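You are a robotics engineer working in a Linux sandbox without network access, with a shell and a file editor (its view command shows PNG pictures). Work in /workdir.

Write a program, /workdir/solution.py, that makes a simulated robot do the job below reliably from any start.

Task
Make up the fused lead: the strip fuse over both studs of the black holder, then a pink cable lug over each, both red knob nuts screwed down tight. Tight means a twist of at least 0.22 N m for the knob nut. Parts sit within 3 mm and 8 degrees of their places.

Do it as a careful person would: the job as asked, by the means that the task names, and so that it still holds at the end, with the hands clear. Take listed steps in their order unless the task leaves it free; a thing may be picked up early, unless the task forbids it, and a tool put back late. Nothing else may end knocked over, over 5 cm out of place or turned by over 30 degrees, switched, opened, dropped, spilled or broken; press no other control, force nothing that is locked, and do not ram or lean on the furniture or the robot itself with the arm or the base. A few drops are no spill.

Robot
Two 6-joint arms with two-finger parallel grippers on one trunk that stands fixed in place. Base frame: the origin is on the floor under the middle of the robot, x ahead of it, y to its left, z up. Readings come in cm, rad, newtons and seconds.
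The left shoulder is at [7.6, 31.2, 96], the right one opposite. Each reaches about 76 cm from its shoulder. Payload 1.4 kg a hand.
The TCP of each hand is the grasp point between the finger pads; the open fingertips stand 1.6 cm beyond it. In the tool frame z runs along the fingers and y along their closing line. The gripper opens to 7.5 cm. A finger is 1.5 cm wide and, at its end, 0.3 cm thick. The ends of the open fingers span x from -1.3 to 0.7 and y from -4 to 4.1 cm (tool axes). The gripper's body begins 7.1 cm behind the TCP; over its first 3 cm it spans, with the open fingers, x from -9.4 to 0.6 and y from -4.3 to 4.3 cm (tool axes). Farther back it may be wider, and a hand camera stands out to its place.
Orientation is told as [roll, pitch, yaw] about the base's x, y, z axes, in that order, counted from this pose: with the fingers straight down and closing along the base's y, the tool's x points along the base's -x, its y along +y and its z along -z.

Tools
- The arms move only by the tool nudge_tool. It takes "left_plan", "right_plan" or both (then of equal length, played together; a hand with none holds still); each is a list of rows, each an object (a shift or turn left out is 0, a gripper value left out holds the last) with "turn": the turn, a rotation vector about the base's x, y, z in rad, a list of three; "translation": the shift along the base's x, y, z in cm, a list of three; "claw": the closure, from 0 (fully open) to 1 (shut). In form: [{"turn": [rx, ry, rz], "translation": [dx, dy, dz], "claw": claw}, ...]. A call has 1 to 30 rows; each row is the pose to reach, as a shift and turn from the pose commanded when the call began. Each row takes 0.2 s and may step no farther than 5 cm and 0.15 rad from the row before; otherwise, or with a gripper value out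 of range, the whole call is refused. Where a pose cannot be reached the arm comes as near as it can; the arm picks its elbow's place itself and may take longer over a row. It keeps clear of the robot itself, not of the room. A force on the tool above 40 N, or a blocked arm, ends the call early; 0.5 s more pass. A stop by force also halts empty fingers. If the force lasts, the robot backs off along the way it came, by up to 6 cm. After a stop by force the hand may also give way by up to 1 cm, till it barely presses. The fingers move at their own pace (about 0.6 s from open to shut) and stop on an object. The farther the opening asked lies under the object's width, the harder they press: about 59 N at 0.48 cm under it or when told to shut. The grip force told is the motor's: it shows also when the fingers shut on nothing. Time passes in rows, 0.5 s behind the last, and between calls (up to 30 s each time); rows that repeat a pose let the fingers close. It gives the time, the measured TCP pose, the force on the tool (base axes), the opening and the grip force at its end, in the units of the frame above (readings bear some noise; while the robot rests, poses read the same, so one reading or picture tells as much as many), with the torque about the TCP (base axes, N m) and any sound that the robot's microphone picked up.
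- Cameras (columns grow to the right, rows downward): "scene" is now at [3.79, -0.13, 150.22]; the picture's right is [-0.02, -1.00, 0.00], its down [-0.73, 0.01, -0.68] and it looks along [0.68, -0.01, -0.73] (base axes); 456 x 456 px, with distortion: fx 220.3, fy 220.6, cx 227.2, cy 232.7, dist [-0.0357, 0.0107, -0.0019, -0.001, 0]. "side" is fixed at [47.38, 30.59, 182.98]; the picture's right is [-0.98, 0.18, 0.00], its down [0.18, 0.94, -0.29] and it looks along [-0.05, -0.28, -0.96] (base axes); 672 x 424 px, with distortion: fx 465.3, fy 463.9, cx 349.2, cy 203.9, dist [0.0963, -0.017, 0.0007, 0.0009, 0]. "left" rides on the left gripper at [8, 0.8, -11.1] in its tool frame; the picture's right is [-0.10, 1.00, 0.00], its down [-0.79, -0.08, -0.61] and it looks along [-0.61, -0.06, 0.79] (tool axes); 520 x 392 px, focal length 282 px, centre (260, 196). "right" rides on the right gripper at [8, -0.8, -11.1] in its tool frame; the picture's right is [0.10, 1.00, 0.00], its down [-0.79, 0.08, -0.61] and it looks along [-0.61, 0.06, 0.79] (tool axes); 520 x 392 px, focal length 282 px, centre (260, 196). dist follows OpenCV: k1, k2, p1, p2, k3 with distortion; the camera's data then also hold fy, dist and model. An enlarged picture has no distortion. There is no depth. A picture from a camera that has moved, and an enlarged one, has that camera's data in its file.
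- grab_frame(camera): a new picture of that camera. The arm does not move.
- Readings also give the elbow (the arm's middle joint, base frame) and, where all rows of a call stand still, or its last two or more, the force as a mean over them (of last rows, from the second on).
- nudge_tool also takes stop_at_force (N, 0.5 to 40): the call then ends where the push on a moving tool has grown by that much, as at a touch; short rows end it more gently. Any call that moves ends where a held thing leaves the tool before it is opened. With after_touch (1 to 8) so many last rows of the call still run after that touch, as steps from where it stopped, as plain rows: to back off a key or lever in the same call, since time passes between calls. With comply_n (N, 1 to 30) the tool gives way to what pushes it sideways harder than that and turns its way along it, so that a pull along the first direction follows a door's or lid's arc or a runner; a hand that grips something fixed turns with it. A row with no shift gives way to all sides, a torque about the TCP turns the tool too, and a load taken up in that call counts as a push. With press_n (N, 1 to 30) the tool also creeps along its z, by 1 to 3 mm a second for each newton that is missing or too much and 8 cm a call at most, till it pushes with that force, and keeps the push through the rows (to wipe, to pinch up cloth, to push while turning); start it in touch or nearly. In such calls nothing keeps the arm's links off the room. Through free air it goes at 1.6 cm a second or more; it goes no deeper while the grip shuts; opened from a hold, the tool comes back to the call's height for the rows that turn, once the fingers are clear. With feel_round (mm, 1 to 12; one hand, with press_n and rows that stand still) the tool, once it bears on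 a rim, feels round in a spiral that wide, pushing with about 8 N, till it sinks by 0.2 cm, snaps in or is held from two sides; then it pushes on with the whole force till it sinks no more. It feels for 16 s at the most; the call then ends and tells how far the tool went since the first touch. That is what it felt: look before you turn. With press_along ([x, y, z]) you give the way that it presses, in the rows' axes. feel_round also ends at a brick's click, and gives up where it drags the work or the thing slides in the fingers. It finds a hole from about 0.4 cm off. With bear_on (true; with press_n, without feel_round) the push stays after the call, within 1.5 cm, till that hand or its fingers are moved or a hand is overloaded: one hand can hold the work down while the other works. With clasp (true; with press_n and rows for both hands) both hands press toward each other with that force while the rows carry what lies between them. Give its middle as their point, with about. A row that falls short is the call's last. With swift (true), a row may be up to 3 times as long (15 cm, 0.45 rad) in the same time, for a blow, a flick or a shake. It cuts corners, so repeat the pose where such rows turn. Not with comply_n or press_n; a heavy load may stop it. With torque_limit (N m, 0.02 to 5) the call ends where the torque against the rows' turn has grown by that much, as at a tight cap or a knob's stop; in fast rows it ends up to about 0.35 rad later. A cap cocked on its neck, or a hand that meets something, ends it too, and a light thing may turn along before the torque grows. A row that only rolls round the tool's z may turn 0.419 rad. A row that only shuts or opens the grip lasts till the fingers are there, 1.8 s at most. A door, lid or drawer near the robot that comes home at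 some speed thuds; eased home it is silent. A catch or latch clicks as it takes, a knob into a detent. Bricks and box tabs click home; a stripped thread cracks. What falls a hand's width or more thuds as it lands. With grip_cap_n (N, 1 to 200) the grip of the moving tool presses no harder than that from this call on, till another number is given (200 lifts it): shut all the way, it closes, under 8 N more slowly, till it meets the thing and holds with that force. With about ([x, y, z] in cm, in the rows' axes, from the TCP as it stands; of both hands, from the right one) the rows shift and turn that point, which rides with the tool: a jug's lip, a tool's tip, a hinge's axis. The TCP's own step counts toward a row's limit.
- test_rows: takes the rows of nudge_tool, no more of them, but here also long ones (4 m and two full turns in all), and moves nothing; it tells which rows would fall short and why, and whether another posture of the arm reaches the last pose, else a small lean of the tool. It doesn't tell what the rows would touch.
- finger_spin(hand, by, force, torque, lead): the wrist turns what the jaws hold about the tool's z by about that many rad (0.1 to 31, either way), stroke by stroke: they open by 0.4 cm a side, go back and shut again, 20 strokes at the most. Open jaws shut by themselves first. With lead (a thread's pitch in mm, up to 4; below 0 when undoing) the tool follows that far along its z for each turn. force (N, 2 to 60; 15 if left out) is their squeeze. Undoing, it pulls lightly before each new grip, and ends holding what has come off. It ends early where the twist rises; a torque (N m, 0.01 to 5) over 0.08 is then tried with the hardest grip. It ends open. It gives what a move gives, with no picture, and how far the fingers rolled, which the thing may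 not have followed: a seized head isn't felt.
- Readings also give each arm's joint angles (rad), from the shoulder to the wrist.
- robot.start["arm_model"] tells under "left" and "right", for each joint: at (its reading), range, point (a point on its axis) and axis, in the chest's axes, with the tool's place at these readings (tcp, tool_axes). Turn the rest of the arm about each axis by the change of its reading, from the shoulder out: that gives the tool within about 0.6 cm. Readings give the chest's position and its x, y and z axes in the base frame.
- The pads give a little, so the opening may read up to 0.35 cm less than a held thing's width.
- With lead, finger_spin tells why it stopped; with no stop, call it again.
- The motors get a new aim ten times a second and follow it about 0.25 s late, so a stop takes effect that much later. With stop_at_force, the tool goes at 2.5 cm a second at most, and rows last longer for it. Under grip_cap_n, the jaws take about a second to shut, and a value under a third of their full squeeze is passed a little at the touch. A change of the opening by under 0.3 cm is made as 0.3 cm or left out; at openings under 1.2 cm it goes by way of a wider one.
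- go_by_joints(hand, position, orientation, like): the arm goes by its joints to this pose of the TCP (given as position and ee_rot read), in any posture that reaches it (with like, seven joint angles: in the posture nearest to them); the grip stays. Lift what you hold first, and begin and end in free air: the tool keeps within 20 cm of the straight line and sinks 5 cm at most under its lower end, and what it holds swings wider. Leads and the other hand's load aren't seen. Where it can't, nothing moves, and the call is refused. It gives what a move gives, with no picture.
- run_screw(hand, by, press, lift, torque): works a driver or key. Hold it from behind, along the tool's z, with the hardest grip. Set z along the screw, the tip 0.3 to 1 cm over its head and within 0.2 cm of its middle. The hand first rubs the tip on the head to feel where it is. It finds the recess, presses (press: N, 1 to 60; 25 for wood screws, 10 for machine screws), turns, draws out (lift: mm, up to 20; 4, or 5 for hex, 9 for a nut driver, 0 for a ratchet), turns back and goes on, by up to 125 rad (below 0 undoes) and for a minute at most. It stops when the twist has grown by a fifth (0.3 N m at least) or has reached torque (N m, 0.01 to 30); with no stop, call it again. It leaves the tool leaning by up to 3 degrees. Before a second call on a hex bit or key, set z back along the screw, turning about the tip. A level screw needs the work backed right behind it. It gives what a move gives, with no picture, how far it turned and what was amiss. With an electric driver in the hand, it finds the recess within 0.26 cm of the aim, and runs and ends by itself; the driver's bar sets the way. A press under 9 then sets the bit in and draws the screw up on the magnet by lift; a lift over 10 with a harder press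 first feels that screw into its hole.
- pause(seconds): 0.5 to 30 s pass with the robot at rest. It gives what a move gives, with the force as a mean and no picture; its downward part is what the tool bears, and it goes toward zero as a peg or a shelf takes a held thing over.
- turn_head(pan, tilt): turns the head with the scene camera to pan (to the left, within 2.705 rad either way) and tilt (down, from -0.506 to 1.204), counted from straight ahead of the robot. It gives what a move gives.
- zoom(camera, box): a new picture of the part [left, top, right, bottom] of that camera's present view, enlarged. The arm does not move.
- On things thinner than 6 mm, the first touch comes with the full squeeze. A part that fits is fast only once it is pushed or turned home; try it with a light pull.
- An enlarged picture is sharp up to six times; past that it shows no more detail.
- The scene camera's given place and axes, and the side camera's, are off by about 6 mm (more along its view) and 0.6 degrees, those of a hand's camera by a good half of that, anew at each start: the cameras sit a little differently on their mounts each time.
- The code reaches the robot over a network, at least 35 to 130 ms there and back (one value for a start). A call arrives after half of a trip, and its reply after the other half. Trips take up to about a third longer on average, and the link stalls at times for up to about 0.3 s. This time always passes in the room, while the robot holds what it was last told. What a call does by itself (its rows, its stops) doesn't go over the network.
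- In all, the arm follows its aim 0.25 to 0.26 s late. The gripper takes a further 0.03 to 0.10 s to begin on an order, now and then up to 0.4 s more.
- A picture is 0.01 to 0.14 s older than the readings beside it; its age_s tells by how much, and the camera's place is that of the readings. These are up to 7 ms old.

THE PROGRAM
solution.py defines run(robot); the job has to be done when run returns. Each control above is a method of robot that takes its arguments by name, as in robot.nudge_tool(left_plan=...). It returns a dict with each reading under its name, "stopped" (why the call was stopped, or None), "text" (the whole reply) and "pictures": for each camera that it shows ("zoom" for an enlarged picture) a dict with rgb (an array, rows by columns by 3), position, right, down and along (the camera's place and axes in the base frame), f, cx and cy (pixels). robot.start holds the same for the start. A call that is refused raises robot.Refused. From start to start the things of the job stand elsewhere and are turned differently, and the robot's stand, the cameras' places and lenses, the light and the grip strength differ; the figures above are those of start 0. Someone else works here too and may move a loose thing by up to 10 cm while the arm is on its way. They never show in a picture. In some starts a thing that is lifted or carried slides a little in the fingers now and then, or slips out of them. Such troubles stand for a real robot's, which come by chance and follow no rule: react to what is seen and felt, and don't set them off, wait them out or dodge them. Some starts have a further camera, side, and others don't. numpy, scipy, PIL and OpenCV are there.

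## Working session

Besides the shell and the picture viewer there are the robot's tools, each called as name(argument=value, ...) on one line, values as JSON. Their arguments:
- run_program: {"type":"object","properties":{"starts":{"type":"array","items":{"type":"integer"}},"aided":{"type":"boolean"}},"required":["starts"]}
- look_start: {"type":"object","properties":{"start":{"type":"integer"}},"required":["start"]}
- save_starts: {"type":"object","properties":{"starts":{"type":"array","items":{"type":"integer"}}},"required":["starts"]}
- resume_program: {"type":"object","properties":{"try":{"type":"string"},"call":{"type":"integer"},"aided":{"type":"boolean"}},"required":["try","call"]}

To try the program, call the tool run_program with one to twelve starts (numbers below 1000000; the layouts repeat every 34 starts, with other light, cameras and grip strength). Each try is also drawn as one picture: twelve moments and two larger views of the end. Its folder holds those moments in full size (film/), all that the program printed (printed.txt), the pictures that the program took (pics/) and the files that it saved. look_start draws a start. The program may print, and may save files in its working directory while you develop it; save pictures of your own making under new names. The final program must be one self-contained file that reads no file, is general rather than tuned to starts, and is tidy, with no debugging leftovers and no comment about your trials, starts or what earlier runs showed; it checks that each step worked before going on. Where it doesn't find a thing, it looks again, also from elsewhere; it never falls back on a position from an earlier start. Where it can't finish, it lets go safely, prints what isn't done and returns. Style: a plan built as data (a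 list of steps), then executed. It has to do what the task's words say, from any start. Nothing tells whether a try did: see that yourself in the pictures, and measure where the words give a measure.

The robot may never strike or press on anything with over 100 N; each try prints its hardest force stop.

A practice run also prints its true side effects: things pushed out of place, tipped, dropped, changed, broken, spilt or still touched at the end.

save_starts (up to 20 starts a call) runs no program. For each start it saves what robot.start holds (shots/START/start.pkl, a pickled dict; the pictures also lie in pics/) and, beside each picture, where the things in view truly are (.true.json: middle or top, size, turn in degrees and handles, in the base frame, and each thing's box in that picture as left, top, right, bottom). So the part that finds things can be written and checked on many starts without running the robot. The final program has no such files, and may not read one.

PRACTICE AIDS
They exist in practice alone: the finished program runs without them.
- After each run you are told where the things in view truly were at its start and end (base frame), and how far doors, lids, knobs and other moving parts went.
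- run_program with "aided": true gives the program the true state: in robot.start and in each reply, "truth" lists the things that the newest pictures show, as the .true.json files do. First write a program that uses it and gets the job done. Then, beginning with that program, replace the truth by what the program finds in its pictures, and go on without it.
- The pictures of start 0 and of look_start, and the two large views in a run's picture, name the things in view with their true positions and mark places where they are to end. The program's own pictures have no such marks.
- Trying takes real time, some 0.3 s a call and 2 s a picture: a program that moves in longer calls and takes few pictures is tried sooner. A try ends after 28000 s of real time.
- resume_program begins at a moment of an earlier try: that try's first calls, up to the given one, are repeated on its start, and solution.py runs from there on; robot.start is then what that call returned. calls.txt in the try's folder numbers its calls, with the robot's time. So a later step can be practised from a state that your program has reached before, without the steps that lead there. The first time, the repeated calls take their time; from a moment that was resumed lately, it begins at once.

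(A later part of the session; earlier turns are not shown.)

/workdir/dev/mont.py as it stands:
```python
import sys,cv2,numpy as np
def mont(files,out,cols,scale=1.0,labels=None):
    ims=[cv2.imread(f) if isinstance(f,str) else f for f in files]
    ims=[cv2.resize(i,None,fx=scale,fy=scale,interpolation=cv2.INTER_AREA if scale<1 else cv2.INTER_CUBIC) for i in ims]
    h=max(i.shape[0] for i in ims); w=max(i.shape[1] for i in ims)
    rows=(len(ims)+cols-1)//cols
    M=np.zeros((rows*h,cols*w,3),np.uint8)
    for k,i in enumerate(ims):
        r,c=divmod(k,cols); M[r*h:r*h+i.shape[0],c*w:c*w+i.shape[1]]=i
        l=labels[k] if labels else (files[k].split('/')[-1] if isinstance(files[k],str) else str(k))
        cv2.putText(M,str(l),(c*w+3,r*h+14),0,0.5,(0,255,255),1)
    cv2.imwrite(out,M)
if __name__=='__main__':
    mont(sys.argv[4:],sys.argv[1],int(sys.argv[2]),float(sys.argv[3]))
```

```bash
cd /workdir && cat src/80_job* src/50_planning*
```

```text
# ---------------------------------------------------------------- the job

# How a part may be turned when it is put on, with costs. A lug goes on askew: along the holder it would
# rock on the holder's end, and its cable could lift the ring off the stud.
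SEAT_YAWS = {FUSES: {0: 0.0}, NUTS: {0: 0.0, 20: 0.0, 40: 0.0},
             LUGS: {-80: 0.3, -65: 0.1, -50: 0.0, -30: 2.0, 0: 3.5, 30: 2.3, 50: 0.3, 65: 0.4, 80: 0.6}}
SWING_AIM, SWING_LIMIT = 3.5 * DEG, 6 * DEG    # how far a lug may point off the holder's line, before and after clamping


class Job:
    """The steps. Each works toward a goal, which counts as reached only once it has been seen or felt."""

    def __init__(self, robot):
        self.scene = Scene(robot)
        self.marks = set()
        self.threads = {side: Thread() for side in NUTS.sides}
        self.overshoot, self.rounds, self.regrips = {}, Counter(), Counter()

    @property
    def reached(self):
        return self.marks | set(self.scene.seated)

    def prepare(self):
        self.clear_hands()
        self.scene.locate_holder()
        for arm in self.scene.arms:
            self.scene.calibrate(arm)
            arm.park()
        self.marks.add("ready")

    def in_the_way(self, part, kind, side):
        """Whether a loose part lies where the fuse or a lug has to go, or on the fuse."""
        scene, points = self.scene, part.points
        if kind is LUGS:
            return within(points, scene.holder, (-2.4, 2.4, *sorted([side, 7.3 * side]))).any()
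        fuses = [other for other in scene.loose if other.kind is FUSES]
        return kind is FUSES and part.kind is not FUSES and (
            within(points, scene.holder, (-2.4, 2.4, -7.3, 7.3)).any()
            or any(within(points, fuse.pose, (-1.5, 1.5, -4.4, 4.4)).any() for fuse in fuses))

    def cable_cost(self, seat, others):
        """A cost for what the cable of a lug on this seat would come to lie on."""
        end = apply(seat, STRAIGHT_CABLE[-1])
        return (sum(5.0 for part in others if within(part.points, seat, (1, 23, -2.5, 2.5)).any())
                + max(0.0, PLATE_EDGE + 5 - end[0]) + 0.4 * max(0.0, apply(inv(self.scene.holder), end)[0] - 16))

    def move_for(self, part, sides, may_fit):
        scene, kind = self.scene, part.kind
        others = [other for other in scene.loose if other is not part]
        seats = [(scene.seat(kind, side, yaw * DEG), cost) for side in sides for yaw, cost in SEAT_YAWS[kind].items()]
        seats = [(seat, cost + (self.cable_cost(seat, others) if kind is LUGS else 0.0)) for seat, cost in seats]
        return plan_move(part, seats, scene.arms, scene.obstacles(others), scene.obstacles(), scene.holder,
                         may_fit, 2.0 + self.regrips[kind])

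    def next_move(self, kind, side):
        """Clears the way first; of the parts that could be fitted, one that is in the way goes first."""
        scene = self.scene
        hindering = [part for part in scene.loose if self.in_the_way(part, kind, side)]
        moves = [self.move_for(part, [side], True) for part in scene.loose if part.kind is kind]
        move = min(filter(None, moves), key=lambda m: m.cost - 3 * any(m.part is p for p in hindering), default=None)
        for part in hindering:
            if not move or part is not move.part:
                aside = self.move_for(part, scene.free_sides(part.kind), False)
                if aside:
                    return aside, False
        if not move:
            raise Trouble(f"no {kind.name} is to be seen within reach")
        return move, True

    def go_to_part(self, kind, side):
        """Brings a hand over the part that has to be moved next; returns the move as it looks from there."""
        move, may_fit = self.next_move(kind, side)
        for _ in range(4):
            arm, part = move.arm, move.part
            with arm.attempt(move.tool):
                approach(self.scene, move)
            move = self.move_for(part, [side] if may_fit else self.scene.free_sides(part.kind), may_fit)
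            if not move:
                raise Trouble(f"the {part.kind.name} lies out of reach")
            if move.arm.is_over(move.tool):
                return move
            if move.arm is not arm:
                arm.park()
        raise Trouble("the part looks different each time")

    def fit(self, kind, side):
        """Makes one move toward getting a part onto its seat."""
        scene = self.scene
        scene.survey()
        if kind is LUGS and (NUTS, side) in scene.seated:
            return self.unscrew(side)
        for part in scene.loose:
            if part.kind is kind is not NUTS and norm(scene.off_seat(part, side)[0]) < 0.9:
                with suppress(Trouble):
                    scene.inspect(part, side)
                scene.park()
        if (kind, side) in scene.seated:
            return
        if not any(part.kind is kind for part in scene.loose):
            scene.search(kind)
        move = self.go_to_part(kind, side)
        with move.arm.attempt(move.tool):
            carry_out(scene, move, side)
        if move.fits and kind is NUTS:
            self.threads[side] = Thread(strokes=1)
            self.marks -= {("down", side), ("straight", side), ("tight", side)}
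            scene.swing(side)
        elif move.fits:
            with move.arm.attempt(move.goal @ move.grip):
                scene.check_seat(move.arm, kind, side, move.goal)
        else:
            self.regrips[move.part.kind] += 1

    def unscrew(self, side):
        """Frees a nut that has no lug under it; it is then moved aside like any loose part."""
        with Screwing(self.scene, side, self.threads[side]) as screwing:
            screwing.ease(int(self.threads[side].strokes) + 4)
        del self.scene.seated[NUTS, side]

    def run_down(self, side):
        """Screws a nut all the way down; it drags its lug round on the way, so it is eased again by one stroke."""
        self.scene.survey()
        with Screwing(self.scene, side, self.threads[side]) as screwing:
            screwing.screw_down()
            self.marks.add(("down", side))
            screwing.ease()

    def ease(self, side):
        with Screwing(self.scene, side, self.threads[side]) as screwing:
            screwing.ease()

    def straighten(self, side):
        """Leads the lug back once; the cable gives, so the hand aims beyond by what was missing the last time."""
        swing = self.scene.swing(side)
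        if abs(swing) < SWING_AIM:
            return self.marks.add(("straight", side))
        if side in self.overshoot and abs(swing) < 4 * SWING_LIMIT:
            self.overshoot[side] = float(np.clip(self.overshoot[side] - 0.8 * swing, -0.3, 0.3))
        elif side in self.overshoot:    # the sleeve needs more play to get over the holder's end
            self.ease(side)
        swing_lug(self.scene, side, self.overshoot.setdefault(side, 0.0) - swing - math.copysign(0.05, swing))

    def tighten(self, side):
        """Gives the nut its twist; if that has turned the lug, the nut is eased to set it straight again."""
        scene = self.scene
        scene.swing(side)
        with Screwing(scene, side, self.threads[side]) as screwing:
            screwing.screw_down()
        if abs(scene.swing(side)) > SWING_LIMIT and ("straight", side) in self.marks and self.rounds[side] < 2:
            self.rounds[side] += 1
            self.marks.discard(("straight", side))
            self.ease(side)
        elif scene.nut_height(side) > 0.25:
            raise Trouble("the nut is not down")
        else:
            self.marks.add(("tight", side))

    def check(self):
        self.scene.survey()
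        self.marks.add("checked")

    def clear_hands(self):
        """Lets go close over the bench, lifts the hands off the work and stands them aside."""
        scene = self.scene
        for arm in scene.arms:
            if arm.holds and scene.ground and arm.tool[2, 3] > CARRY_LEVEL - 5:
                with suppress(Trouble):
                    floor = scene.obstacles().fixed.widened(3).height(arm.tool[:3, 3])
                    arm.slide(shift(min(0.0, floor + 4 - arm.tool[2, 3]) * Z), 1.0)
            if arm.tool[2, 3] < CARRY_LEVEL - 2:
                with suppress(Trouble):
                    arm.set_gap(max(arm.gap, min(arm.gap + 1.3, NUTS.opening)), 2, grip_cap_n=200)
                with suppress(Trouble):
                    arm.withdraw(4)
            with suppress(Trouble):
                arm.park()
            with suppress(Trouble):
                arm.resync()


@dataclass(frozen=True)
class Step:
    name: str
    goal: object
    action: object
    arguments: tuple = ()
    needed: bool = True    # whether the job has to stop if the goal is not reached


PLAN = [
    Step("find the holder and calibrate the hands", "ready", Job.prepare),
    Step("put the fuse over both studs", (FUSES, 0), Job.fit, (FUSES, 0)),
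    Step("put a lug over the left stud", (LUGS, 1), Job.fit, (LUGS, 1)),
    Step("put a lug over the right stud", (LUGS, -1), Job.fit, (LUGS, -1)),
    Step("start a nut on the left stud", (NUTS, 1), Job.fit, (NUTS, 1)),
    Step("start a nut on the right stud", (NUTS, -1), Job.fit, (NUTS, -1)),
    Step("run the left nut down", ("down", 1), Job.run_down, (1,)),
    Step("set the left lug straight", ("straight", 1), Job.straighten, (1,), needed=False),
    Step("run the right nut down", ("down", -1), Job.run_down, (-1,)),
    Step("set the right lug straight", ("straight", -1), Job.straighten, (-1,), needed=False),
    Step("tighten the left nut", ("tight", 1), Job.tighten, (1,)),
    Step("tighten the right nut", ("tight", -1), Job.tighten, (-1,)),
    Step("check the lead with the hands clear", "checked", Job.check),
]
PATIENCE = 16    # attempts at a step; one that fails as an earlier one did counts for more


def run(robot):
    job, attempts, troubles = Job(robot), Counter(), Counter()
    while True:
        undone = [step for step in PLAN if step.goal not in job.reached]
        step = next((step for step in undone if step.needed or attempts[step] < PATIENCE), None)
        if step is None or attempts[step] >= PATIENCE:
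            break
        attempts[step] += 1
        try:
            step.action(job, *step.arguments)
        except Trouble as trouble:
            print(f"Trying to {step.name}: {trouble}.")
            attempts[step] += troubles[step, str(trouble)]
            troubles[step, str(trouble)] += 1
            job.clear_hands()
    if undone:
        job.clear_hands()
    print("Not done: " + "; ".join(step.name for step in undone) + "." if undone else "The fused lead is made up.")
# ---------------------------------------------------------------- choosing grips

def hand_points(closed, opened):
    """Points on the fingers' ends, and on the rest of the hand, in the tool frame."""
    def outline(gap, sections, count):
        rings = np.array([finger_rings(side, gap)[i] for side in (-1, 1) for i in sections])
        return np.linspace(rings[:, [0, 3]], rings[:, [1, 2]], count).reshape(-1, 3)

    def lattice(*spans):
        return np.array(list(itertools.product(*(np.linspace(*span) for span in spans))))

    ends = np.concatenate([outline(closed, [0], 2), outline(opened, [0], 2), outline(opened, [1, 2], 3)])
    rest = np.concatenate([outline(opened, [3, 4], 4), lattice((-9.4, 0.6, 5), (-5.5, 5.5, 5), (-7.1, -7.1, 1)),
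                           lattice((-9.4, 0.6, 2), (-5.5, 5.5, 2), (-18, -11, 2)),
                           lattice((6.5, 9.5, 2), (-2.2, 2.2, 3), (-12.6, -9.6, 2))])
    return ends, rest


def spread(tools, points):
    return points @ tools[..., :3, :3].swapaxes(-1, -2) + tools[..., None, :3, 3]


class Obstacles:
    """What a hand must keep off, and what it had better keep off."""

    MARGIN = 0.6    # over the ground, for all of the hand but the fingers' ends

    def __init__(self, fixed, loose):
        self.fixed, self.loose = fixed, fixed.with_parts(loose)
        self.layers = [(fixed.widened(0.25), fixed.widened(1.25)), (self.loose.widened(0.25), self.loose.widened(1.25)),
                       (self.loose.widened(0.75), self.loose.widened(2.5))]

    def overlaps(self, tools, hand):
        """How deep each tool pose is in fixed things, in loose things, and in their surroundings."""
        ends, rest = (spread(tools, points) for points in hand)
        at_ends, at_rest = Grid.index(ends), Grid.index(rest)
        return [np.maximum((fine.z[at_ends] - ends[..., 2]).max(-1),
                           (coarse.z[at_rest] + self.MARGIN - rest[..., 2]).max(-1)).clip(0)
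                for fine, coarse in self.layers]


def off_robot(arm, tools, hand):
    """How much room the hand has to spare to the robot's plate and to its arm's base, in place and on the way there."""
    spare, near = np.full(len(tools), 9.0), tools[:, 0, 3] - arm.offset[0] < PLATE_EDGE + 20
    points = np.concatenate(hand)
    wanted = np.where(points[:, 2] > -6, 1.8, 1.1)
    for distance, low in ((0, PLATE_SPAN[0]), (2, PLATE_SPAN[0]), (4, 0)):
        x, y, z = np.moveaxis(spread(arm.as_read(arm.backed_off(tools[near], distance)), points), -1, 0)
        plate = np.hypot((x - PLATE_EDGE).clip(0), z - z.clip(low, PLATE_SPAN[1])) - wanted
        base = np.hypot(x - BASES[arm.hand][0], y - BASES[arm.hand][1]) - 7.5
        spare[near] = np.minimum(spare[near], np.minimum(plate, base).min(-1))
    return spare


def tool_costs(arms, tools, obstacles, hand, allowance=0.3, skew=(0, 0, 0)):
    """The cost of each tool pose for each arm, and how far the pose has to be raised; the obstacles lie off by skew."""
    flat = tools.reshape(-1, 4, 4)
    costs, raises = np.full((len(arms), len(flat)), NEVER), np.zeros(len(flat))
    steep = np.flatnonzero(flat[:, 2, 2] < -math.cos(56 * DEG))
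    for chosen in np.array_split(steep, 1 + len(steep) // 4000):
        some = flat[chosen]
        fixed, loose, close = obstacles.overlaps(inv(shift(skew)) @ some, hand)
        cost = (1.2 * np.arccos(-some[:, 2, 2].clip(-1, 1)) ** 2 + 3 * some[:, 2, 1] ** 2 + 1.5 * fixed
                + (loose > fixed + 0.1) * (4 + loose) + 0.5 * (close > loose + 0.2))
        cost[fixed > allowance], raises[chosen] = NEVER, fixed
        for row, arm in zip(costs, arms):
            spare = np.minimum(room(arm.joints_for(some)), room(arm.joints_for(arm.backed_off(some, 3.5))))
            good = (spare > 0.05) & (cost < NEVER)
            clear = off_robot(arm, some[good], hand)
            row[chosen[good]] = (cost[good] + arm.misgivings(some[good]) + 0.04 / spare[good]
                                 + np.where(clear > 0, (1.5 - clear).clip(0), NEVER))
    return costs.reshape(len(arms), *tools.shape[:-2]), raises.reshape(tools.shape[:-2])


def grip_costs(arms, kind, poses, obstacles, allowance=0.3, skew=(0, 0, 0)):
    """Costs by arm, pose of the part, its spin and the grip."""
    tools = np.array(poses)[:, None, None] @ (kind.spins[:, None] @ kind.tools)
    return tool_costs(arms, tools, obstacles, hand_points(kind.widths[1] - 0.4, kind.opening), allowance, skew)


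@dataclass
class Move:
    """One pick and one putting down."""
    part: Part
    arm: "Arm"
    grip: np.ndarray    # the tool's pose in the part's frame
    goal: np.ndarray    # the part's pose when it is let go
    fits: bool          # whether that is its place on the holder
    cost: float         # of this move and those that have to follow

    @property
    def tool(self):
        return self.part.pose @ self.grip


def resting_places(kind, obstacles, holder):
    """Free places on the front of the pallet: pairs of the pose when let go and the pose at rest."""
    clear = obstacles.loose.widened(1.5)
    outline = at_height(circle(1.5, n=8), 0) if kind is NUTS else np.r_[kind.shape.corners[::8], [kind.core]]
    if kind is LUGS:
        outline = np.r_[outline, STRAIGHT_CABLE]
    places = []
    for R in turns(Z, range(0, 360, 30)):
        free = []
        for x, y in itertools.product((-8, -11, -14), range(-24, 25, 4)):
            at = apply(holder, (x, y, 0))
            points = at + (outline - kind.core) @ R.T
            if (clear.height(points).max() < PALLET_TOP + 0.1 and within(points, holder, (-19, -5.5, -36, 36)).all()
                    and obstacles.layers[2][1].height(at) < PALLET_TOP + 0.1):
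                free.append((abs(at[0] - 36) + 0.3 * abs(abs(at[1]) - 12), at))
        kept = []
        for _, at in sorted(free, key=lambda place: place[0]):
            if len(kept) < 4 and all(norm(at - other) > 7 for other in kept):
                kept.append(at)
        for at, pair in itertools.product(kept, kind.falls):
            places.append([pose(R @ P, at - (R @ P @ kind.core) * (1, 1, 0) - (kind.shape.corners @ P[2]).min() * Z)
                           for P in pair])
    return places


def pick_costs(part, arms, obstacles):
    """Costs by arm, spin and grip, and how far each grip has to be raised; a hand that is there already comes cheaper."""
    kind = part.kind
    body = apply(part.pose, kind.body) - part.skew
    sunk = np.clip((obstacles.fixed.widened(-0.5).height(body) - body[:, 2]).max(), 0, 1.4)
    costs, raises = grip_costs(arms, kind, [part.pose], obstacles, 1.0, part.skew - sunk * Z)
    there = np.array([arm.is_over(part.pose @ kind.spins[:, None] @ kind.tools) for arm in arms])
    return costs[:, 0] + 20 * (raises[0] - 0.3).clip(0) - 0.8 * there, raises[0]


def plan_move(part, seats, arms, obstacles, at_seat, holder, may_fit, regrip):
    """The first move of the cheapest way to get a part onto one of its seats, by way of resting places if need be.

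    seats are pairs of a pose and its cost; at_seat are the obstacles that will stand round them;
    regrip is the cost of one more putting down.
    """
    kind = part.kind
    now, shallow = pick_costs(part, arms, obstacles)
    fitting = grip_costs(arms, kind, [shift(0.2 * Z) @ seat for seat, _ in seats], at_seat)[0]
    if kind is NUTS:    # the hand goes on to give it a sixth of a turn
        fitting = (fitting + np.roll(fitting, 1, 2)) / 2
    fitting = 2 * fitting + kind.fit_costs + np.array([cost for _, cost in seats])[:, None, None]
    goals, ends, raises = [seat for seat, _ in seats], fitting, np.zeros(fitting.shape[1:])
    if not may_fit or (now.min(1) + fitting.min((1, 2))).min() > regrip + 0.5:
        places = resting_places(kind, obstacles, holder)
        if places:
            let_go, at_rest = zip(*places)
            putting, lifts = grip_costs(arms, kind, let_go, obstacles, 0.9)
            putting += np.array([0.6 * (A[2, 2] != B[2, 2]) + 0.3 * tilt_of(A) for A, B in places])[:, None, None]
            taking, onward = grip_costs(arms, kind, at_rest, obstacles)[0].min(2), fitting.min((1, 2))
            for _ in range(3):
                worth = (taking + onward[:, None]).min((0, 2)).clip(None, 40) + regrip
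                onward = np.minimum(onward, (putting.min(2) + worth[:, None]).min(1))
            goals, raises = goals + list(let_go), np.concatenate([raises, lifts])
            ends = np.concatenate([fitting if may_fit else fitting + NEVER, putting + worth[:, None, None]], 1)
        elif not may_fit:
            return None
    total = now.min(1) + ends.min((1, 2))
    a, k = np.unravel_index(total.argmin(), total.shape)
    if total[a, k] == NEVER:
        return None
    taken = now[a, :, k].argmin()
    grip = inv(part.pose) @ shift(shallow[taken, k] * Z) @ part.pose @ kind.spins[taken] @ kind.tools[k]
    g, s = np.unravel_index(ends[a, :, :, k].argmin(), ends.shape[1:3])
    goal = shift(raises[g, s, k] * Z) @ goals[g] @ kind.spins[s] @ inv(kind.spins[taken])
    return Move(part, arms[a], grip, goal, bool(g < len(seats)), float(total[a, k]))
```

```bash
cd /workdir && cat src/25_parts* src/32_finding* src/36_kinds* src/34_ground*
```

```text
# ---------------------------------------------------------------- the things of the job

STUD_Y, STUD_RADIUS, STUD_TOP, PAD_TOP = 3.05, 0.386, 3.87, 2.25
FRAME = (3.41, 8.54, 0.77)           # half widths and height of the wooden frame round the holder
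HOLE_RADIUS = 0.46
FUSE_TAB, FUSE_BODY = 0.136, (1.15, 1.39, -0.115, 1.17)
LUG_RING, LUG_TAB = 1.0, 0.25
SLEEVE_RADIUS, SLEEVE_SPAN, SLEEVE_Z = 0.66, (1.61, 4.57), 0.64
CABLE_RADIUS, CABLE_LENGTH = 0.46, 16.5
KNOB_RADIUS, KNOB_LOBE, KNOB_SPAN, BUSH_RADIUS = 1.31, 0.066, (1.16, 2.4), 0.787


def holder_shape():
    """Origin on the pallet between the studs, y along the holder."""
    shape = Shape()
    shape.solid(prism(rectangle(-FRAME[0], FRAME[0], -FRAME[1], FRAME[1]), 0, FRAME[2]), WARM, step=0.4)
    shape.edges(prism(rectangle(-2.22, 2.22, -7.3, 7.3), 0, FRAME[2]), hole=True, step=0.4, skip=(0,))
    body = [at_height(rectangle(d - 2.25, 2.25 - d, d - 7.3, 7.3 - d), z)
            for d, z in ((0, 0), (0, 1.4), (0.225, 1.925), (0.75, 2.15))]
    shape.solid(body, DARK, creases=False, step=0.4)
    stud = [(STUD_RADIUS, PAD_TOP), (STUD_RADIUS, STUD_TOP - 0.14), (STUD_RADIUS - 0.14, STUD_TOP)]
    for side in (-1, 1):
        shape.solid(lathe([(1.094, 2.15), (1.094, PAD_TOP)], 0, side * STUD_Y), WARM, creases=False)
        shape.solid(lathe(stud, 0, side * STUD_Y, 24), WARM, creases=False, skip=(0,))
        shape.solid(prism(rectangle(-1.3, 1.3, *sorted([side * 4.73, side * 7.25])), 2.15, 2.44),
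                    DARK, creases=False, step=0.4, skip=(0,))
    return shape


def fuse_shape():
    """Origin in the middle of the strip's underside, y along the strip."""
    shape, holes = Shape(), [(0, side * STUD_Y, HOLE_RADIUS) for side in (-1, 1)]
    shape.solid(prism(rectangle(-1.09, 1.09, -4.2, 4.2, 0.53), 0, FUSE_TAB), WARM, holes, creases=False)
    for x, y, radius in holes:
        shape.edges(prism(circle(radius, x, y, 24), 0, FUSE_TAB), WARM, hole=True, creases=False)
    wide, long, low, high = FUSE_BODY
    body = [at_height(rectangle(d - wide, wide - d, d - long, long - d), z)
            for d, z in ((0, low), (0, high - 0.1), (0.1, high))]
    return shape.solid(body, LIGHT, creases=False)


def along_lug(profile, n=32):
    return lathe(profile, n=n)[..., [2, 0, 1]] + SLEEVE_Z * Z


def lug_shape():
    """Origin in the middle of the ring's underside, x toward the cable."""
    shape, (start, end), neck = Shape(), SLEEVE_SPAN, 0.65
    opening = math.asin(neck / LUG_RING)
    arc = np.linspace(opening, 2 * math.pi - opening, 28)
    outline = np.r_[LUG_RING * np.c_[np.cos(arc), np.sin(arc)], [(start + 0.1, -neck), (start + 0.1, neck)]]
    shape.edges(prism(outline, 0, LUG_TAB), WARM, creases=False)
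    shape.edges(prism(circle(HOLE_RADIUS, n=24), 0, LUG_TAB), WARM, hole=True, creases=False)
    shape.block(prism(circle(LUG_RING), 0, LUG_TAB), WARM, [(0, 0, HOLE_RADIUS)])
    shape.block(prism(rectangle(0.6, start + 0.1, -neck, neck), 0, LUG_TAB), WARM)
    sleeve = [(0.5, start), (SLEEVE_RADIUS, start + 0.36), (SLEEVE_RADIUS, end - 0.36), (0.5, end)]
    shape.solid(along_lug(sleeve), PINK, creases=False)
    return shape.block(along_lug([(CABLE_RADIUS, end), (CABLE_RADIUS, end + 3)], 12))


def nut_shape():
    """Origin in the middle of the bush's underside, x toward a lobe of the knob."""
    shape, (low, high) = Shape(), KNOB_SPAN
    outline = circle(1, n=60) * (KNOB_RADIUS + KNOB_LOBE * np.cos(np.arange(60) * math.pi / 5))[:, None]
    shape.edges(prism(outline, low, high), RED).block(prism(outline[::5] * 0.99, low, high), RED)
    shape.solid(lathe([(BUSH_RADIUS - 0.06, 0), (BUSH_RADIUS, 0.06), (BUSH_RADIUS, low)]),
                WARM, creases=False, skip=(2,))
    shape.edges(prism(circle(0.425, n=24), 0, low), hole=True, skip=(1,))
    return shape.edges(prism(circle(0.625, n=24), high - 0.3, high), hole=True, skip=(0,))


FINGER_FRONT, FINGER_TIP = 0.56, 1.64
FINGER_SECTIONS = (    # z, back edge, inner face, outer face
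    (FINGER_TIP, -0.5, 0, 0.277), (0.4, -1.69, 0, 0.5), (-1.09, -2.99, 0.08, 0.766),
    (-3.0, -5.09, 0.276, 1.566), (-4.9, -9.0, 0.6, 2.4))


def finger_rings(side, gap):
    return [at_height(rectangle(back, FINGER_FRONT, *sorted(side * (gap / 2 + np.array(faces)))), z)
            for z, back, *faces in FINGER_SECTIONS]


def fingers_shape(gap):
    """Both fingers in the tool frame; only their ends give edges."""
    shape = Shape()
    for side in (-1, 1):
        rings = finger_rings(side, gap)
        shape.edges(rings[:4], DARK, creases=False, step=0.25, skip=(1, 2, 3))
        for pair in zip(rings, rings[1:]):
            shape.block(pair)
    return shape.block(prism(rectangle(-9.4, FINGER_FRONT, -5.5, 5.5), -10, -7.1))


STRAIGHT_CABLE = (SLEEVE_SPAN[1] + np.arange(CABLE_LENGTH))[:, None] * X + SLEEVE_Z * Z
HOLDER, FUSE, LUG, NUT = holder_shape(), fuse_shape(), lug_shape(), nut_shape()


# ---------------------------------------------------------------- finding things by their colours

class Patch:
    """The part of a picture round a point, where poses are judged by the colours they would cover."""

    SCALE, SLACK = 10, 10    # pixels for each cm, and how many of them a guess may be off

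    def __init__(self, view, point, radius):
        self.view, self.middle = view, view.project(point)
        self.half, self.step = int(radius * self.SCALE) + self.SLACK, view.scale(point) / self.SCALE
        span = np.arange(-self.half, self.half + 1) * self.step
        pixels = np.stack(np.meshgrid(span, span), -1) + self.middle
        hidden = self.blank()
        for shape, T in view.cover:
            view.paint(shape, T, hidden, self.place)
        self.open = ((hidden == 0) & view.inside(pixels, 0)).astype(np.float32)
        self.tints = {cue: sample(tint, pixels) * self.open for cue, tint in view.tints.items()}

    def blank(self):
        return np.zeros((2 * self.half + 1,) * 2, np.uint8)

    def place(self, pixels):
        return (pixels - self.middle) / self.step + self.half

    def slide(self, kind, T):
        """The pose shifted on its level to where its colours fit best, and their gain there."""
        painted = self.view.paint(kind.shape, T, self.blank(), self.place)
        inner = painted[self.SLACK:-self.SLACK, self.SLACK:-self.SLACK]
        gain = sum(cv2.matchTemplate(2 * self.tints[cue] - self.open, (inner == 1 + cue).astype(np.float32), cv2.TM_CCORR)
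                   for cue in (kind.cue, WARM))
        _, best, _, at = cv2.minMaxLoc(gain)
        core = apply(T, kind.core)
        moved = self.view.on_level(self.view.project(core) + (np.array(at) - self.SLACK) * self.step, core[2])
        return best, shift(moved - core) @ T

    def overlap(self, kind, T):
        """From 0 to 1: how well the colours round a pose are those of the thing and end where it ends."""
        painted = self.view.paint(kind.shape, T, self.blank(), self.place)
        near = cv2.dilate(painted, cv2.getStructuringElement(cv2.MORPH_ELLIPSE, (13, 13))) > 0
        both, either = 0.0, 0.5 * self.SCALE ** 2
        for cue, spill in ((kind.cue, 1.0), (WARM, 0.4)):
            inside = painted == 1 + cue
            both += self.tints[cue][inside].sum()
            either += self.open[inside].sum() + spill * self.tints[cue][near & (painted == 0)].sum()
        return float(both / either)


@dataclass
class Part:
    kind: "Kind"
    pose: np.ndarray
    trust: float
    eye: np.ndarray    # from where it was found
    skew: np.ndarray = field(default_factory=lambda: np.zeros(3))    # how far a hand finds it from there
    cable: np.ndarray = field(default_factory=lambda: np.zeros((0, 3)))

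    @property
    def core(self):
        return apply(self.pose, self.kind.core)

    @property
    def points(self):
        return np.concatenate([apply(self.pose, self.kind.shape.corners), self.cable])


def spots(kind, view, scale):
    """The pixels at which the colour of a kind of part is thickest."""
    thick = cv2.GaussianBlur(view.tints[kind.cue], (0, 0), 0.5 * scale)
    width = 2 * int(1.6 * scale) + 1
    peaks = (thick == cv2.dilate(thick, np.ones((width, width), np.uint8))) & (thick > kind.thickness)
    return list(cv2.connectedComponentsWithStats(peaks.astype(np.uint8))[3][1:])


def best_fit(kind, patch, starts, play, reach=0.25):
    """The part that fits best from these starts, each of which comes with a bonus."""
    parts = []
    for bonus, T in starts:
        fit = fit_shape(kind.shape, T, [patch.view], reach, play)
        trust = bonus + 0.7 * patch.overlap(kind, fit.pose) + 0.5 * fit.match
        parts.append(Part(kind, fit.pose, trust, patch.view.eye))
    return max(parts, key=lambda part: part.trust)


def identify(kind, view, pixel, ground, guesses=(), finalists=4):
    """The part that best explains the picture at a pixel, lying on the ground or like one of the guesses."""
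    lying = []
    for R in kind.postures:
        rise = (R @ kind.core)[2] - (kind.shape.corners @ R[2]).min()
        lying.append(pose(R, ground.meet(view, pixel, rise) - R @ kind.core))
    patch, starts = Patch(view, apply(lying[0], kind.core), kind.radius + 0.7), []
    for T in guesses:
        core = apply(T, kind.core)
        if norm(view.project(core) - pixel) < 2.5 * view.scale(core):
            starts.append((0.03, patch.slide(kind, shift(view.on_level(pixel, core[2]) - core) @ T)[1]))
    wanted = len(starts) + finalists
    for _, T in sorted((patch.slide(kind, T) for T in lying), key=lambda found: -found[0]):
        if len(starts) < wanted and all(kind.differ(T, other) for _, other in starts):
            starts.append((0.02 * (tilt_of(T) < 0.1), T))
    return best_fit(kind, patch, starts, (0.5, 0.5, 0.25, 0.12, 0.12, 0.2))


def find_holder(view, guess, doubt):
    """Fits the holder to a picture in which it may lie so many cm from the guess."""
    count, scale = round(doubt / 0.6), view.scale(guess[:3, 3])
    starts = []
    for steps in itertools.product(range(-count, count + 1), repeat=2):
        T = shift(view.camera[:3, :2] @ steps * 0.6) @ guess
        _, _, pixels, normals, lengths, cues = contour(HOLDER, T, view)
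        if len(pixels) > 10:
            starts.append((find_edges(view, pixels, normals, cues, 0.3 * scale)[1] @ lengths / lengths.sum(), T))
    starts = [T for _, T in sorted(starts, key=lambda start: -start[0])[:4]]
    play = np.array([1, 1, 1, 0.06, 0.06, 0.06]) * np.clip(doubt, 0.5, 1)
    fits = [fit_shape(HOLDER, T, [view], min(doubt, 0.5), play, guess) for T in starts]
    return max(fits, key=lambda fit: fit.match, default=Fit(guess, 0.0, 0.0))


class Grid:
    """Square cells over the bench; rows go along x and columns along y."""

    CELL, CORNER, SIZE = 0.25, np.array([0.0, -70.0]), np.array([360, 560])

    @classmethod
    def index(cls, points):
        cells = np.rint((np.asarray(points)[..., :2] - cls.CORNER) / cls.CELL).astype(int)
        return cells[..., 0].clip(0, cls.SIZE[0] - 1), cells[..., 1].clip(0, cls.SIZE[1] - 1)

    @classmethod
    def centres(cls, z):
        cells = np.moveaxis(np.indices(cls.SIZE), 0, -1) * cls.CELL + cls.CORNER
        return np.concatenate([cells, np.full((*cls.SIZE, 1), z)], -1)


def from_above(views, cue, z):
    """One colour of the pictures, laid on the grid at a height."""
    total, count = 0.0, 1e-6
    for view in views:
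        pixels = view.project(Grid.centres(z))
        total, count = total + sample(view.tints[cue], pixels) * view.inside(pixels), count + view.inside(pixels)
    return (total / count).astype(np.float32)


def holder_guesses(views):
    """Poses at which a wooden frame lies round a black body, the likeliest first."""
    warm, dark = from_above(views, WARM, PALLET_TOP + FRAME[2]), from_above(views, DARK, PALLET_TOP + 2)
    cells = np.moveaxis(np.mgrid[-44:45, -44:45], 0, -1) * Grid.CELL
    found = []
    for yaw in np.arange(-90, 90, 5) * DEG:
        x, y = np.moveaxis(np.abs(cells @ rot(yaw * Z)[:2, :2]), -1, 0)
        body, frame, rim = ((x < 2.2) & (y < 7.3), (x < FRAME[0]) & (y < FRAME[1]), (x < 4.6) & (y < 9.8))
        share = lambda area: (area / area.sum()).astype(np.float32)
        gain = (cv2.filter2D(warm, -1, share(frame & ~body) - share(rim & ~frame))
                + cv2.filter2D(dark, -1, share(body) - share(rim & ~frame)))
        _, best, _, (column, row) = cv2.minMaxLoc(gain)
        found.append((best, pose(rot(yaw * Z), (*(Grid.CORNER + Grid.CELL * np.array([row, column])), PALLET_TOP))))
    return [T for _, T in sorted(found, key=lambda guess: -guess[0])[:2]]


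def trace_cable(lug, dark, ground):
    """Follows the dark line that leaves a lug's sleeve; a point for each cm, draped over the ground."""
    ridge = cv2.GaussianBlur(dark, (0, 0), 1.2) - 0.8 * cv2.GaussianBlur(dark, (0, 0), 5)
    start, bends = apply(lug, (SLEEVE_SPAN[1], 0, SLEEVE_Z)), np.array([0, 0.06, -0.06, 0.2, -0.2, 0.45, -0.45])
    paths, ways, gains = start[None, None, :2], np.array([heading(lug[:3, 0])]), np.zeros(1)
    for _ in range(int(CABLE_LENGTH)):
        ways = (ways[:, None] + bends).ravel()
        paths = np.repeat(paths, len(bends), 0)
        ends = paths[:, -1] + np.c_[np.cos(ways), np.sin(ways)]
        gains = (gains[:, None] - 0.15 * np.abs(bends) - 1.2 * bends ** 2).ravel() + ridge[Grid.index(ends)]
        kept = np.argsort(-gains)[:300]
        paths, ways, gains = np.concatenate([paths, ends[:, None]], 1)[kept], ways[kept], gains[kept]
    under = np.r_[start[2], ground.height(paths[0, 1:]) + CABLE_RADIUS]
    steps = np.arange(len(under))
    return np.c_[paths[0], (under - 0.3 * np.abs(steps[:, None] - steps)).max(1)]


# ---------------------------------------------------------------- the kinds of part, and how each is gripped

def turns(axis, degrees):
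    return [rot(a * DEG * axis) for a in degrees]


def products(outer, inner):
    return [A @ B for A in outer for B in inner]


def grips(point, closing, approach, pitches, depth, shrink=0.0):
    """Tool poses, pitched about the closing line, whose fingertips reach so deep past a point."""
    found = []
    for R, pitch in zip(turns(closing, pitches), pitches):
        way = R @ approach
        past = depth - shrink * abs(math.sin(pitch * DEG))
        found.append(pose(np.c_[np.cross(closing, way), closing, way], point + (past - FINGER_TIP) * way))
    return found


@dataclass(eq=False)
class Kind:
    name: str
    sides: tuple        # its seats: 1 is the left stud, -1 the right one, 0 both
    shape: Shape
    cue: int
    thickness: float    # how much of its colour makes a spot worth a closer look
    core: np.ndarray    # the middle of the coloured body
    radius: float       # how far the part reaches from there
    order: int          # its symmetry about z
    postures: list      # how it may lie
    falls: list         # how it may be let go, and how it then comes to lie
    widths: tuple       # the least and the most that the jaws read on it
    grips: list         # tool poses in its frame, each with the cost of fitting the part from it

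    def __post_init__(self):
        self.spins = np.array([pose(R) for R in turns(Z, np.arange(self.order) * 360 / self.order)])
        self.tools = np.array([tool for tools, _ in self.grips for tool in tools])
        self.fit_costs = np.array([cost for tools, cost in self.grips for _ in tools])
        self.body = next(block.points for block in self.shape.blocks if block.cue == self.cue)
        self.opening = self.widths[1] + 1.0

    def differ(self, A, B):
        """Whether two poses are more than small variants of each other."""
        spin = abs(wrap(heading((A[:3, :3].T @ B[:3, :3])[:, 0]), 2 * math.pi / self.order))
        return angle_between(A[:3, 2], B[:3, 2]) > 0.4 or spin > 0.25


def falls(axis, pairs):
    return [turns(axis, pair) for pair in pairs]


NEVER = math.inf
PITCHES = range(-40, 31, 10)
FUSE_CORE, LUG_CORE, NUT_CORE = np.array([(0, 0, 0.6), (3.1, 0, SLEEVE_Z), (0, 0, 1.78)])

FUSES = Kind(
    "fuse", (0,), FUSE, LIGHT, 0.55, FUSE_CORE, 4.4, 2,
    postures=products(turns(Z, range(0, 360, 12)), turns(Y, (0, 90, 180))),
    falls=falls(Y, [(0, 0), (40, 0), (90, 90), (130, 90)]), widths=(1.0, 3.0),
    grips=[(grips(FUSE_CORE, Y, -Z, PITCHES, 0.25, 0.5), 0.0), (grips(FUSE_CORE, X, -Z, PITCHES, 0.4, 0.4), 0.6),
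           (grips(FUSE_CORE, X, Z, PITCHES, 0.3, 0.4), NEVER)]
    + [(grips(FUSE_CORE - 0.07 * Z, side * Z, X, PITCHES, 0.4, 0.4), NEVER) for side in (1, -1)])

LUGS = Kind(
    "lug", (1, -1), LUG, PINK, 0.3, LUG_CORE, 4.2, 1,
    postures=products(turns(Z, range(0, 360, 12)), turns(X, (0, 35, -35, 70, -70, 110, -110, 140, -140, 180))),
    falls=falls(X, [(0, 0)] + [(s * a, s * b) for a, b in ((20, 0), (38, 0), (80, 110), (110, 110)) for s in (1, -1)]),
    widths=(0.95, 1.45),
    grips=[(grips(LUG_CORE, side * R[:, 1], -R[:, 2], PITCHES, 0.42, 0.3), cost)
           for R in turns(X, range(0, 360, 12)) for side, cost in ((1, 0.0), (-1, 8.0))])

NUTS = Kind(
    "nut", (1, -1), NUT, RED, 0.3, NUT_CORE, 2.0, 6,
    postures=products(turns(Z, (0, 20, 40)), turns(X, (0, 180)))
    + products(turns(Z, range(0, 360, 15)), turns(X, (63, 90))),
    falls=falls(X, [(0, 0), (12, 0), (90, 90), (102, 90)]), widths=(2.2, 3.0),
    grips=[(grips(NUT_CORE, R[:, 1], -Z, [pitch], 0.45), cost if abs(pitch) < 40 else NEVER)
           for R, cost in zip(turns(Z, (0, 30)), (0.0, 0.5)) for pitch in range(-180, 180, 9)])


# ---------------------------------------------------------------- heights of the workplace

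BENCH_TOP, PALLET_TOP = 78.0, 79.4
PALLET = (-18.0, 7.0, -30.0, 30.0)       # the sides of the pallet, in the holder's frame
FUSE_REST = (0.9, 3.1, -21.3, -16.7)
WORK_AREA = (-30.0, 20.0, -50.0, 50.0)
BENCH_TOOLS = 14.5                       # from how far behind the holder other things lie about
PLATE_EDGE, PLATE_SPAN = 15.1, (83.5, 85.3)    # of the plate that the arms stand on
ROBOT_PLATE = Shape().block(prism(rectangle(-20, PLATE_EDGE + 1, -45, 45), *PLATE_SPAN))


class Ground:
    """The height of the highest thing over each cell of the grid."""

    def __init__(self, z=None):
        self.z = np.full(Grid.SIZE, BENCH_TOP, np.float32) if z is None else z.copy()

    def add(self, points):
        cells = np.stack(Grid.index(points)[::-1], -1).astype(np.int32)
        inside = cv2.fillConvexPoly(np.zeros(Grid.SIZE, np.uint8), cv2.convexHull(cells), 1) > 0
        self.z[inside] = np.maximum(self.z[inside], points[:, 2].max())

    def add_shape(self, shape, T):
        for block in shape.blocks:
            self.add(apply(T, block.points))

    def with_parts(self, parts):
        ground = Ground(self.z)
        section = at_height(circle(CABLE_RADIUS + 0.2, n=8), CABLE_RADIUS)
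        for part in parts:
            ground.add_shape(part.kind.shape, part.pose)
            for a, b in zip(part.cable, part.cable[1:]):
                ground.add(np.r_[a + section, b + section])
        return ground

    def widened(self, margin):
        """The ground with every high thing wider by a margin; below zero, narrower."""
        width, change = 2 * round(abs(margin) / Grid.CELL) + 1, cv2.dilate if margin > 0 else cv2.erode
        return Ground(change(self.z, cv2.getStructuringElement(cv2.MORPH_ELLIPSE, (width, width))))

    def height(self, points):
        return self.z[Grid.index(points)]

    def meet(self, view, pixel, rise):
        """The point at a pixel that lies so far above its support."""
        for level in PALLET_TOP + np.array([2.15, FRAME[2], 0]):
            point = view.on_level(pixel, level + rise)
            if self.height(point) > level - 0.05:
                return point
        return view.on_level(pixel, BENCH_TOP + rise)


def fixture(holder):
    """The pallet and what is fixed on it."""
    ground = Ground()
    ground.add(apply(holder, at_height(rectangle(*PALLET), 0)))
    ground.add(apply(holder, at_height(rectangle(*FUSE_REST), FRAME[2])))
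    ground.add_shape(HOLDER, holder)
    return ground


def within(points, holder, sides):
    x, y, _ = np.moveaxis(apply(inv(holder), points), -1, 0)
    return (sides[0] < x) & (x < sides[1]) & (sides[2] < y) & (y < sides[3])
```

```bash
cd /workdir && cat dev/log.py dev/ev.sh dev/vlib.py dev/sub.py; ls runs | tail -30
```

```text
# ---- DEV ONLY: logging round the real program
import pickle, time, functools, traceback
np.set_printoptions(precision=2,suppress=True,linewidth=200)
DBG={'n':0,'calls':0,'depth':0,'t':0.0,'truth':{},'snap':True}
LOGF=open('log.txt','w')
def log(*a):
    print(f"{DBG['calls']:4d} {DBG['t']:6.0f} "+'  '*DBG['depth']+' '.join(str(x) for x in a),file=LOGF,flush=True)
def p6(T): return f"{T[:3,3]} y{heading(T[:3,0])/DEG:.0f} t{tilt_of(T)/DEG:.0f}"
def ptool(T): return f"{T[:3,3]} lean{angle_between(T[:3,2],-Z)/DEG:.0f} side{math.asin(T[2,1])/DEG:.0f} x{heading(-T[:3,0])/DEG:.0f}{'cam' if T[2,0]<0 else 'body'}"
def snap(name,view,items=()):
    DBG['n']+=1
    if DBG['snap']:
        im=view.rgb[...,::-1].copy()
        for sh,T in items:
            for p in contour(sh,T,view)[2]: cv2.circle(im,tuple(int(round(v*16)) for v in p),8,(0,255,0),-1,cv2.LINE_AA,4)
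        cv2.imwrite(f"d{DBG['n']:03d}_{name}.jpg",im,[cv2.IMWRITE_JPEG_QUALITY,85])
        pickle.dump(dict(png=cv2.imencode('.jpg',view.rgb,[cv2.IMWRITE_JPEG_QUALITY,98,cv2.IMWRITE_JPEG_SAMPLING_FACTOR,cv2.IMWRITE_JPEG_SAMPLING_FACTOR_444])[1],f=view.f,cx=view.middle[0]+.5,cy=view.middle[1]+.5,camera=view.camera,poses=[i[1] for i in items],
             cover=[({id(HOLDER):'HOLDER',id(FUSE):'FUSE',id(LUG):'LUG',id(NUT):'NUT',id(ROBOT_PLATE):'ROBOT_PLATE'}.get(id(c[0]),getattr(c[0],'gap',None)),c[1]) for c in view.cover]),open(f"d{DBG['n']:03d}_{name}.pkl",'wb'))
    return f"d{DBG['n']:03d}"
_fs=fingers_shape
def fingers_shape(gap):
    s=_fs(gap); s.gap=gap; return s
def things(reply):
    t=reply.get('truth')
    if isinstance(t,dict):
        t=[x for v in t.values() for x in (v['things'] if isinstance(v,dict) else v if isinstance(v,list) else [])]
    return t or []
NAMES={'strip fuse':'F','crimped ring lug':'L','knob nut':'N','strip fuse holder':'H'}
def truth(link):
    if 'truth' not in link.robot.start: return
    seen=[]
    for t in things(link.latest_any):
        if t['name'] in NAMES:
            s=f"{NAMES[t['name']]}{t['centre']}y{t['yaw']:.0f}t{t['tilt']}".replace(' ','')
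            if s not in seen: seen.append(s)
    log('truth',*seen)
_call=Link.call
def _counted(self,control,**k):
    DBG['calls']+=1
    try: r=_call(self,control,**k)
    except Trouble as t: log('REFUSED',t); raise
    DBG['t']=r.get('time',DBG['t']); DBG['link']=self
    if things(r): self.latest_any=r
    if r.get('stopped') or any('out of reach' in key for key in r): log('STOP',control,r['stopped'],[ (key,r[key]) for key in r if 'out of reach' in key])
    if 'sound' in r['text'].lower() or 'thud' in r['text']: log('SOUND',[l for l in r['text'].splitlines() if 'sound' in l.lower() or 'thud' in l])
    return r
Link.call=_counted; Link.latest_any={}
def traced(owner,name,before=None,after=None):
    f=owner.get(name) if isinstance(owner,dict) else getattr(owner,name,None)
    if f is None: return
    @functools.wraps(f)
    def g(*a,**k):
        if before: log(name,before(*a,**k)); DBG['depth']+=1
        try: r=f(*a,**k)
        except Trouble as t:
            if not getattr(t,'logged',0): log('TROUBLE in',name,':',t); t.logged=1
            raise
        finally:
            if before: DBG['depth']-=1
        if after:
            s=after(r,*a,**k)
            if s is not None: log(name,'->',s)
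        return r
    if isinstance(owner,dict): owner[name]=g
    else: setattr(owner,name,g)
G=globals()
def ppart(p): return 'None' if p is None else f"{p.kind.name} {p6(p.pose)} tr{p.trust:.2f}"
def pmove(m): return 'None' if not m else f"{m.part.kind.name} {m.arm.hand} from {ptool(m.part.pose@m.grip)} {'FIT' if m.fits else 'REST'} {ptool(m.goal@m.grip)} c{m.cost:.1f}"
traced(G,'best_fit',after=lambda r,kind,patch,*a,**k: None if DBG.get('quiet') else snap(kind.name,patch.view,[(kind.shape,r.pose)])+' '+ppart(r)+err(r))
traced(G,'find_holder',after=lambda r,view,guess,doubt: snap('holder',view,[(HOLDER,r.pose)])+f" m{r.match:.2f} shown{r.shown:.0f} d{r.pose[:3,3]-guess[:3,3]} {np.degrees(rotvec(r.pose@inv(guess)))}")
_identify=identify
def identify(kind,view,pixel,ground,guesses=(),finalists=4):
    DBG['quiet']=finalists<4
    try: return _identify(kind,view,pixel,ground,guesses,finalists)
    finally: DBG['quiet']=False
traced(Scene,'calibrate',lambda s,a:a.hand,lambda r,s,a:f"slant{np.degrees(a.slant)} off{a.offset} mount{a.mount[:3,3]}")
traced(Scene,'locate_holder',after=lambda r,s:p6(s.holder))
def _sv(r,s,*a):
    truth(s.link); return f"loose {[p.kind.name for p in s.loose]} seated {[(k.name,sd) for k,sd in s.seated]}"
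traced(Scene,'survey',lambda s,*a:'',_sv)
traced(Scene,'search',lambda s,k,*a:k.name)
def _cs(r,s,a,k,side,*x,**kw):
    truth(s.link); return 'ok' 
traced(Scene,'check_seat',lambda s,a,k,side,*x,**kw:f"{k.name} {side}",_cs)
traced(Scene,'off_seat',after=lambda r,*a:np.r_[r[0][:2],r[1]] if DBG['depth']>1 else None)
traced(Job,'next_move',after=lambda r,*a:pmove(r[0] if isinstance(r,tuple) else r))
traced(G,'approach',lambda s,m:pmove(m),lambda r,s,m:f'skew {m.part.skew}')
traced(Job,'go_to_part',after=lambda r,*a:pmove(r))
traced(Arm,'reach_for',after=lambda r,*a:f'short {r:.2f}')
traced(G,'pick',lambda *a:'',lambda r,*a:f"gap {r.arm.gap} f {r.arm.sensor('gripper_force')}")
CENTRE={'fuse':(0,0,.55),'lug':(1.78,0,.64),'nut':(0,0,1.2)}
def err(part):
    link=DBG['link']; sc=DBG.get('scene'); c=apply(part.pose,CENTRE[part.kind.name])
    for t in things(link.latest_any)+things(link.robot.start):
        if t['name']=='strip fuse holder': DBG['off']=np.r_[sc.holder[:2,3]-t['centre'][:2],0]
    ts=[t for t in things(link.latest_any) if NAMES.get(t['name'])==part.kind.name[0].upper()]
    if not ts or 'off' not in DBG: return ''
    t=min(ts,key=lambda t:norm(c-DBG['off']-t['centre']))
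    return f" ERR{c-DBG['off']-t['centre']} true y{t['yaw']:.0f} t{t['tilt']}"
traced(Load,'measure',after=lambda r,l,*a,**k:f"gap {l.arm.gap} slip {apply(l.grip@l.held,l.kind.core)-l.kind.core} {np.degrees(rotvec(l.grip@l.held))}")
traced(Load,'release',lambda l,*a:''); traced(Load,'lay_down',lambda l,*a:'')
traced(G,'line_up',lambda *a:''); traced(G,'put_on',lambda *a:'')
traced(Arm,'settle',after=lambda r,a,goal,*x,**k:f"{a.hand} miss {a.tool[:3,3]-goal[:3,3]} {gap_between(a.tool,goal)[1]/DEG:.1f}")
traced(Screwing,'choose_grip',after=lambda r,*a:f"{r[0].hand} {ptool(r[1])}")
traced(Screwing,'__enter__',lambda *a:''); traced(Screwing,'ease',lambda s,n=1:n)
def _tk(r,s,angle,sq=None):
    s.tw=getattr(s,'tw',[])+[f"{r:.2f}"]; s.gg=s.arm.gap
    if angle==0: return f"back {r} gap{s.arm.gap}"
traced(Screwing,'turn_knob',after=_tk)
def _st(r,s,n):
    t=' '.join(s.tw[-n:]) if not r else ' '.join(s.tw[-6:]); return f"{'TIGHT' if r else ''} gap{s.gg} tw {t} n{s.thread.strokes:.2f} drift{s.drift}"
traced(Screwing,'stroke',after=_st)
traced(Scene,'swing',after=lambda r,s,side:(truth(s.link),f"{side} {r/DEG:.1f} nut height {s.nut_height(side):.2f}")[1])
traced(Scene,'inspect',lambda s,k,side:k.kind.name)
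traced(G,'swing_lug',lambda s,side,a:f"{a/DEG:.0f}")
traced(Arm,'follow',after=lambda r,a,tools,gap=None,**k:f"{a.hand} {ptool(tools[0])} .. {ptool(tools[-1])} miss {a.tool[:3,3]-tools[-1][:3,3]} gap{a.gap}" if gap and gap<2 else None)
for n in('prepare','fit','run_down','tighten','straighten','clear_hands','check'): traced(Job,n,lambda j,*a,**k:[getattr(x,'name',x) for x in a])
def _register():
    import sys,types
    m=sys.modules['devmod']=types.ModuleType('devmod')
    for k,v in list(globals().items()):
        if isinstance(v,type) and ('run_path' in v.__module__ or v.__module__ in('devmod',__name__)):
            v.__module__='devmod'; setattr(m,k,v)
SHARED={'FUSES':FUSES,'LUGS':LUGS,'NUTS':NUTS}
class _P(pickle.Pickler):
    def persistent_id(self,o): return next((k for k,v in SHARED.items() if v is o),None)
class _U(pickle.Unpickler):
    def persistent_load(self,k): return SHARED[k]
def ckpt(job):
    _register(); link=job.scene.link; SHARED['robot']=link.robot
    _P(open(f"ckpt_{DBG['calls']}.pkl",'wb')).dump(job); log('CKPT')
def unckpt(path,robot):
    _register(); SHARED['robot']=robot; return _U(open(path,'rb')).load()
RESUME=None
def _step(f):
    def g(job,*a,**k):
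        DBG['scene']=job.scene; ckpt(job); return f(job,*a,**k)
    return g
for n in('fit','run_down','tighten','straighten'): setattr(Job,n,_step(getattr(Job,n)))
import dataclasses
PLAN=[dataclasses.replace(s,action=getattr(Job,s.action.__name__)) for s in PLAN]
import os
if os.getcwd().split('start')[-1].isdigit() and 1000<=int(os.getcwd().split('start')[-1])<3000: PLAN=PLAN[:6]
_run=run
def run(robot):
    t0=time.time()
    if RESUME:
        job=unckpt(f"/workdir/runs/{RESUME[0]}/ckpt_{RESUME[1]}.pkl",robot); DBG['calls']=RESUME[1]; G['Job']=lambda robot:job
    try: _run(robot)
    finally:
        if 'truth' in robot.start and 'link' in DBG: truth(DBG['link'])
        print(f"[calls {DBG['calls']} time {DBG['t']:.0f} real {time.time()-t0:.0f}]")
#!/bin/sh
# ev.sh run from to [pattern]
P=${4:-'TROUBLE|STOP|REFUSED|SOUND|fit \[|go_to_part|truth|pick ->|swing|run_down|tighten|TIGHT|follow'}
awk -v a=${2:-0} -v b=${3:-99999} '$1>=a && $1<=b' /workdir/runs/$1/log.txt | grep -E "$P" | sed -E 's/^ *([0-9]+) +[0-9]+ +/\1 /; s/  +/ /g; s/\[ /[/g; s/ ?[FH]\[[^]]*\]y-?[0-9]+t[0-9]+//g; s/best_fit -> //; s/go_to_part -> //; s/([0-9]\.[0-9])[0-9]([] ])/\1\2/g' | cut -c1-${W:-190}
import glob,pickle,json,sys,time,os
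for f in sorted(glob.glob('/workdir/src/[0-8]*.py')): exec(compile(open(f).read(),f,'exec'))
from mont import mont
np.set_printoptions(precision=3,suppress=True,linewidth=200)
def cam_of(p):
    R=np.c_[p['right'],p['down'],p['along']]; u,_,vt=np.linalg.svd(R); return pose(u@vt,p['position'])
def mkview(p): return View(p,cam_of(p))
def draw(view,items,k=1):
    im=cv2.resize(view.rgb[...,::-1].copy(),None,fx=k,fy=k,interpolation=cv2.INTER_CUBIC)
    for sh,T,*c in items:
        _,_,px,n,l,cues=contour(sh,T,view)
        for p in px: cv2.circle(im,tuple(int(round(v*16)) for v in (p+0.5)*k-0.5),10,c[0] if c else (0,255,0),-1,cv2.LINE_AA,4)
    return im
def load(f):
    f=glob.glob(f)[0] if '*' in f else f
    D=pickle.load(open(f,'rb')); D['rgb']=cv2.imdecode(D['png'],1); v=View(D,D['camera'])
    v.cover=[(globals()[n] if isinstance(n,str) else fingers_shape(n),T) for n,T in D['cover']]
    return v,D['poses']
def sub(f,a,b):
    f='/workdir/'+f; s=open(f).read(); assert s.count(a)==1,(f,a[:60],s.count(a)); open(f,'w').write(s.replace(a,b))
025_start78
026_start58
026_start68
026_start73
026_start74
027_start101
027_start1021
027_start1026
027_start1030
027_start1032
027_start1034
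027_start1036
027_start1040
027_start1049
027_start58
027_start68
027_start73
028_start1034
029_start102
029_start103
029_start104
029_start1060
029_start1064
029_start1066
029_start1068
029_start107
029_start1070
029_start1076
029_start1083
029_start1087
```

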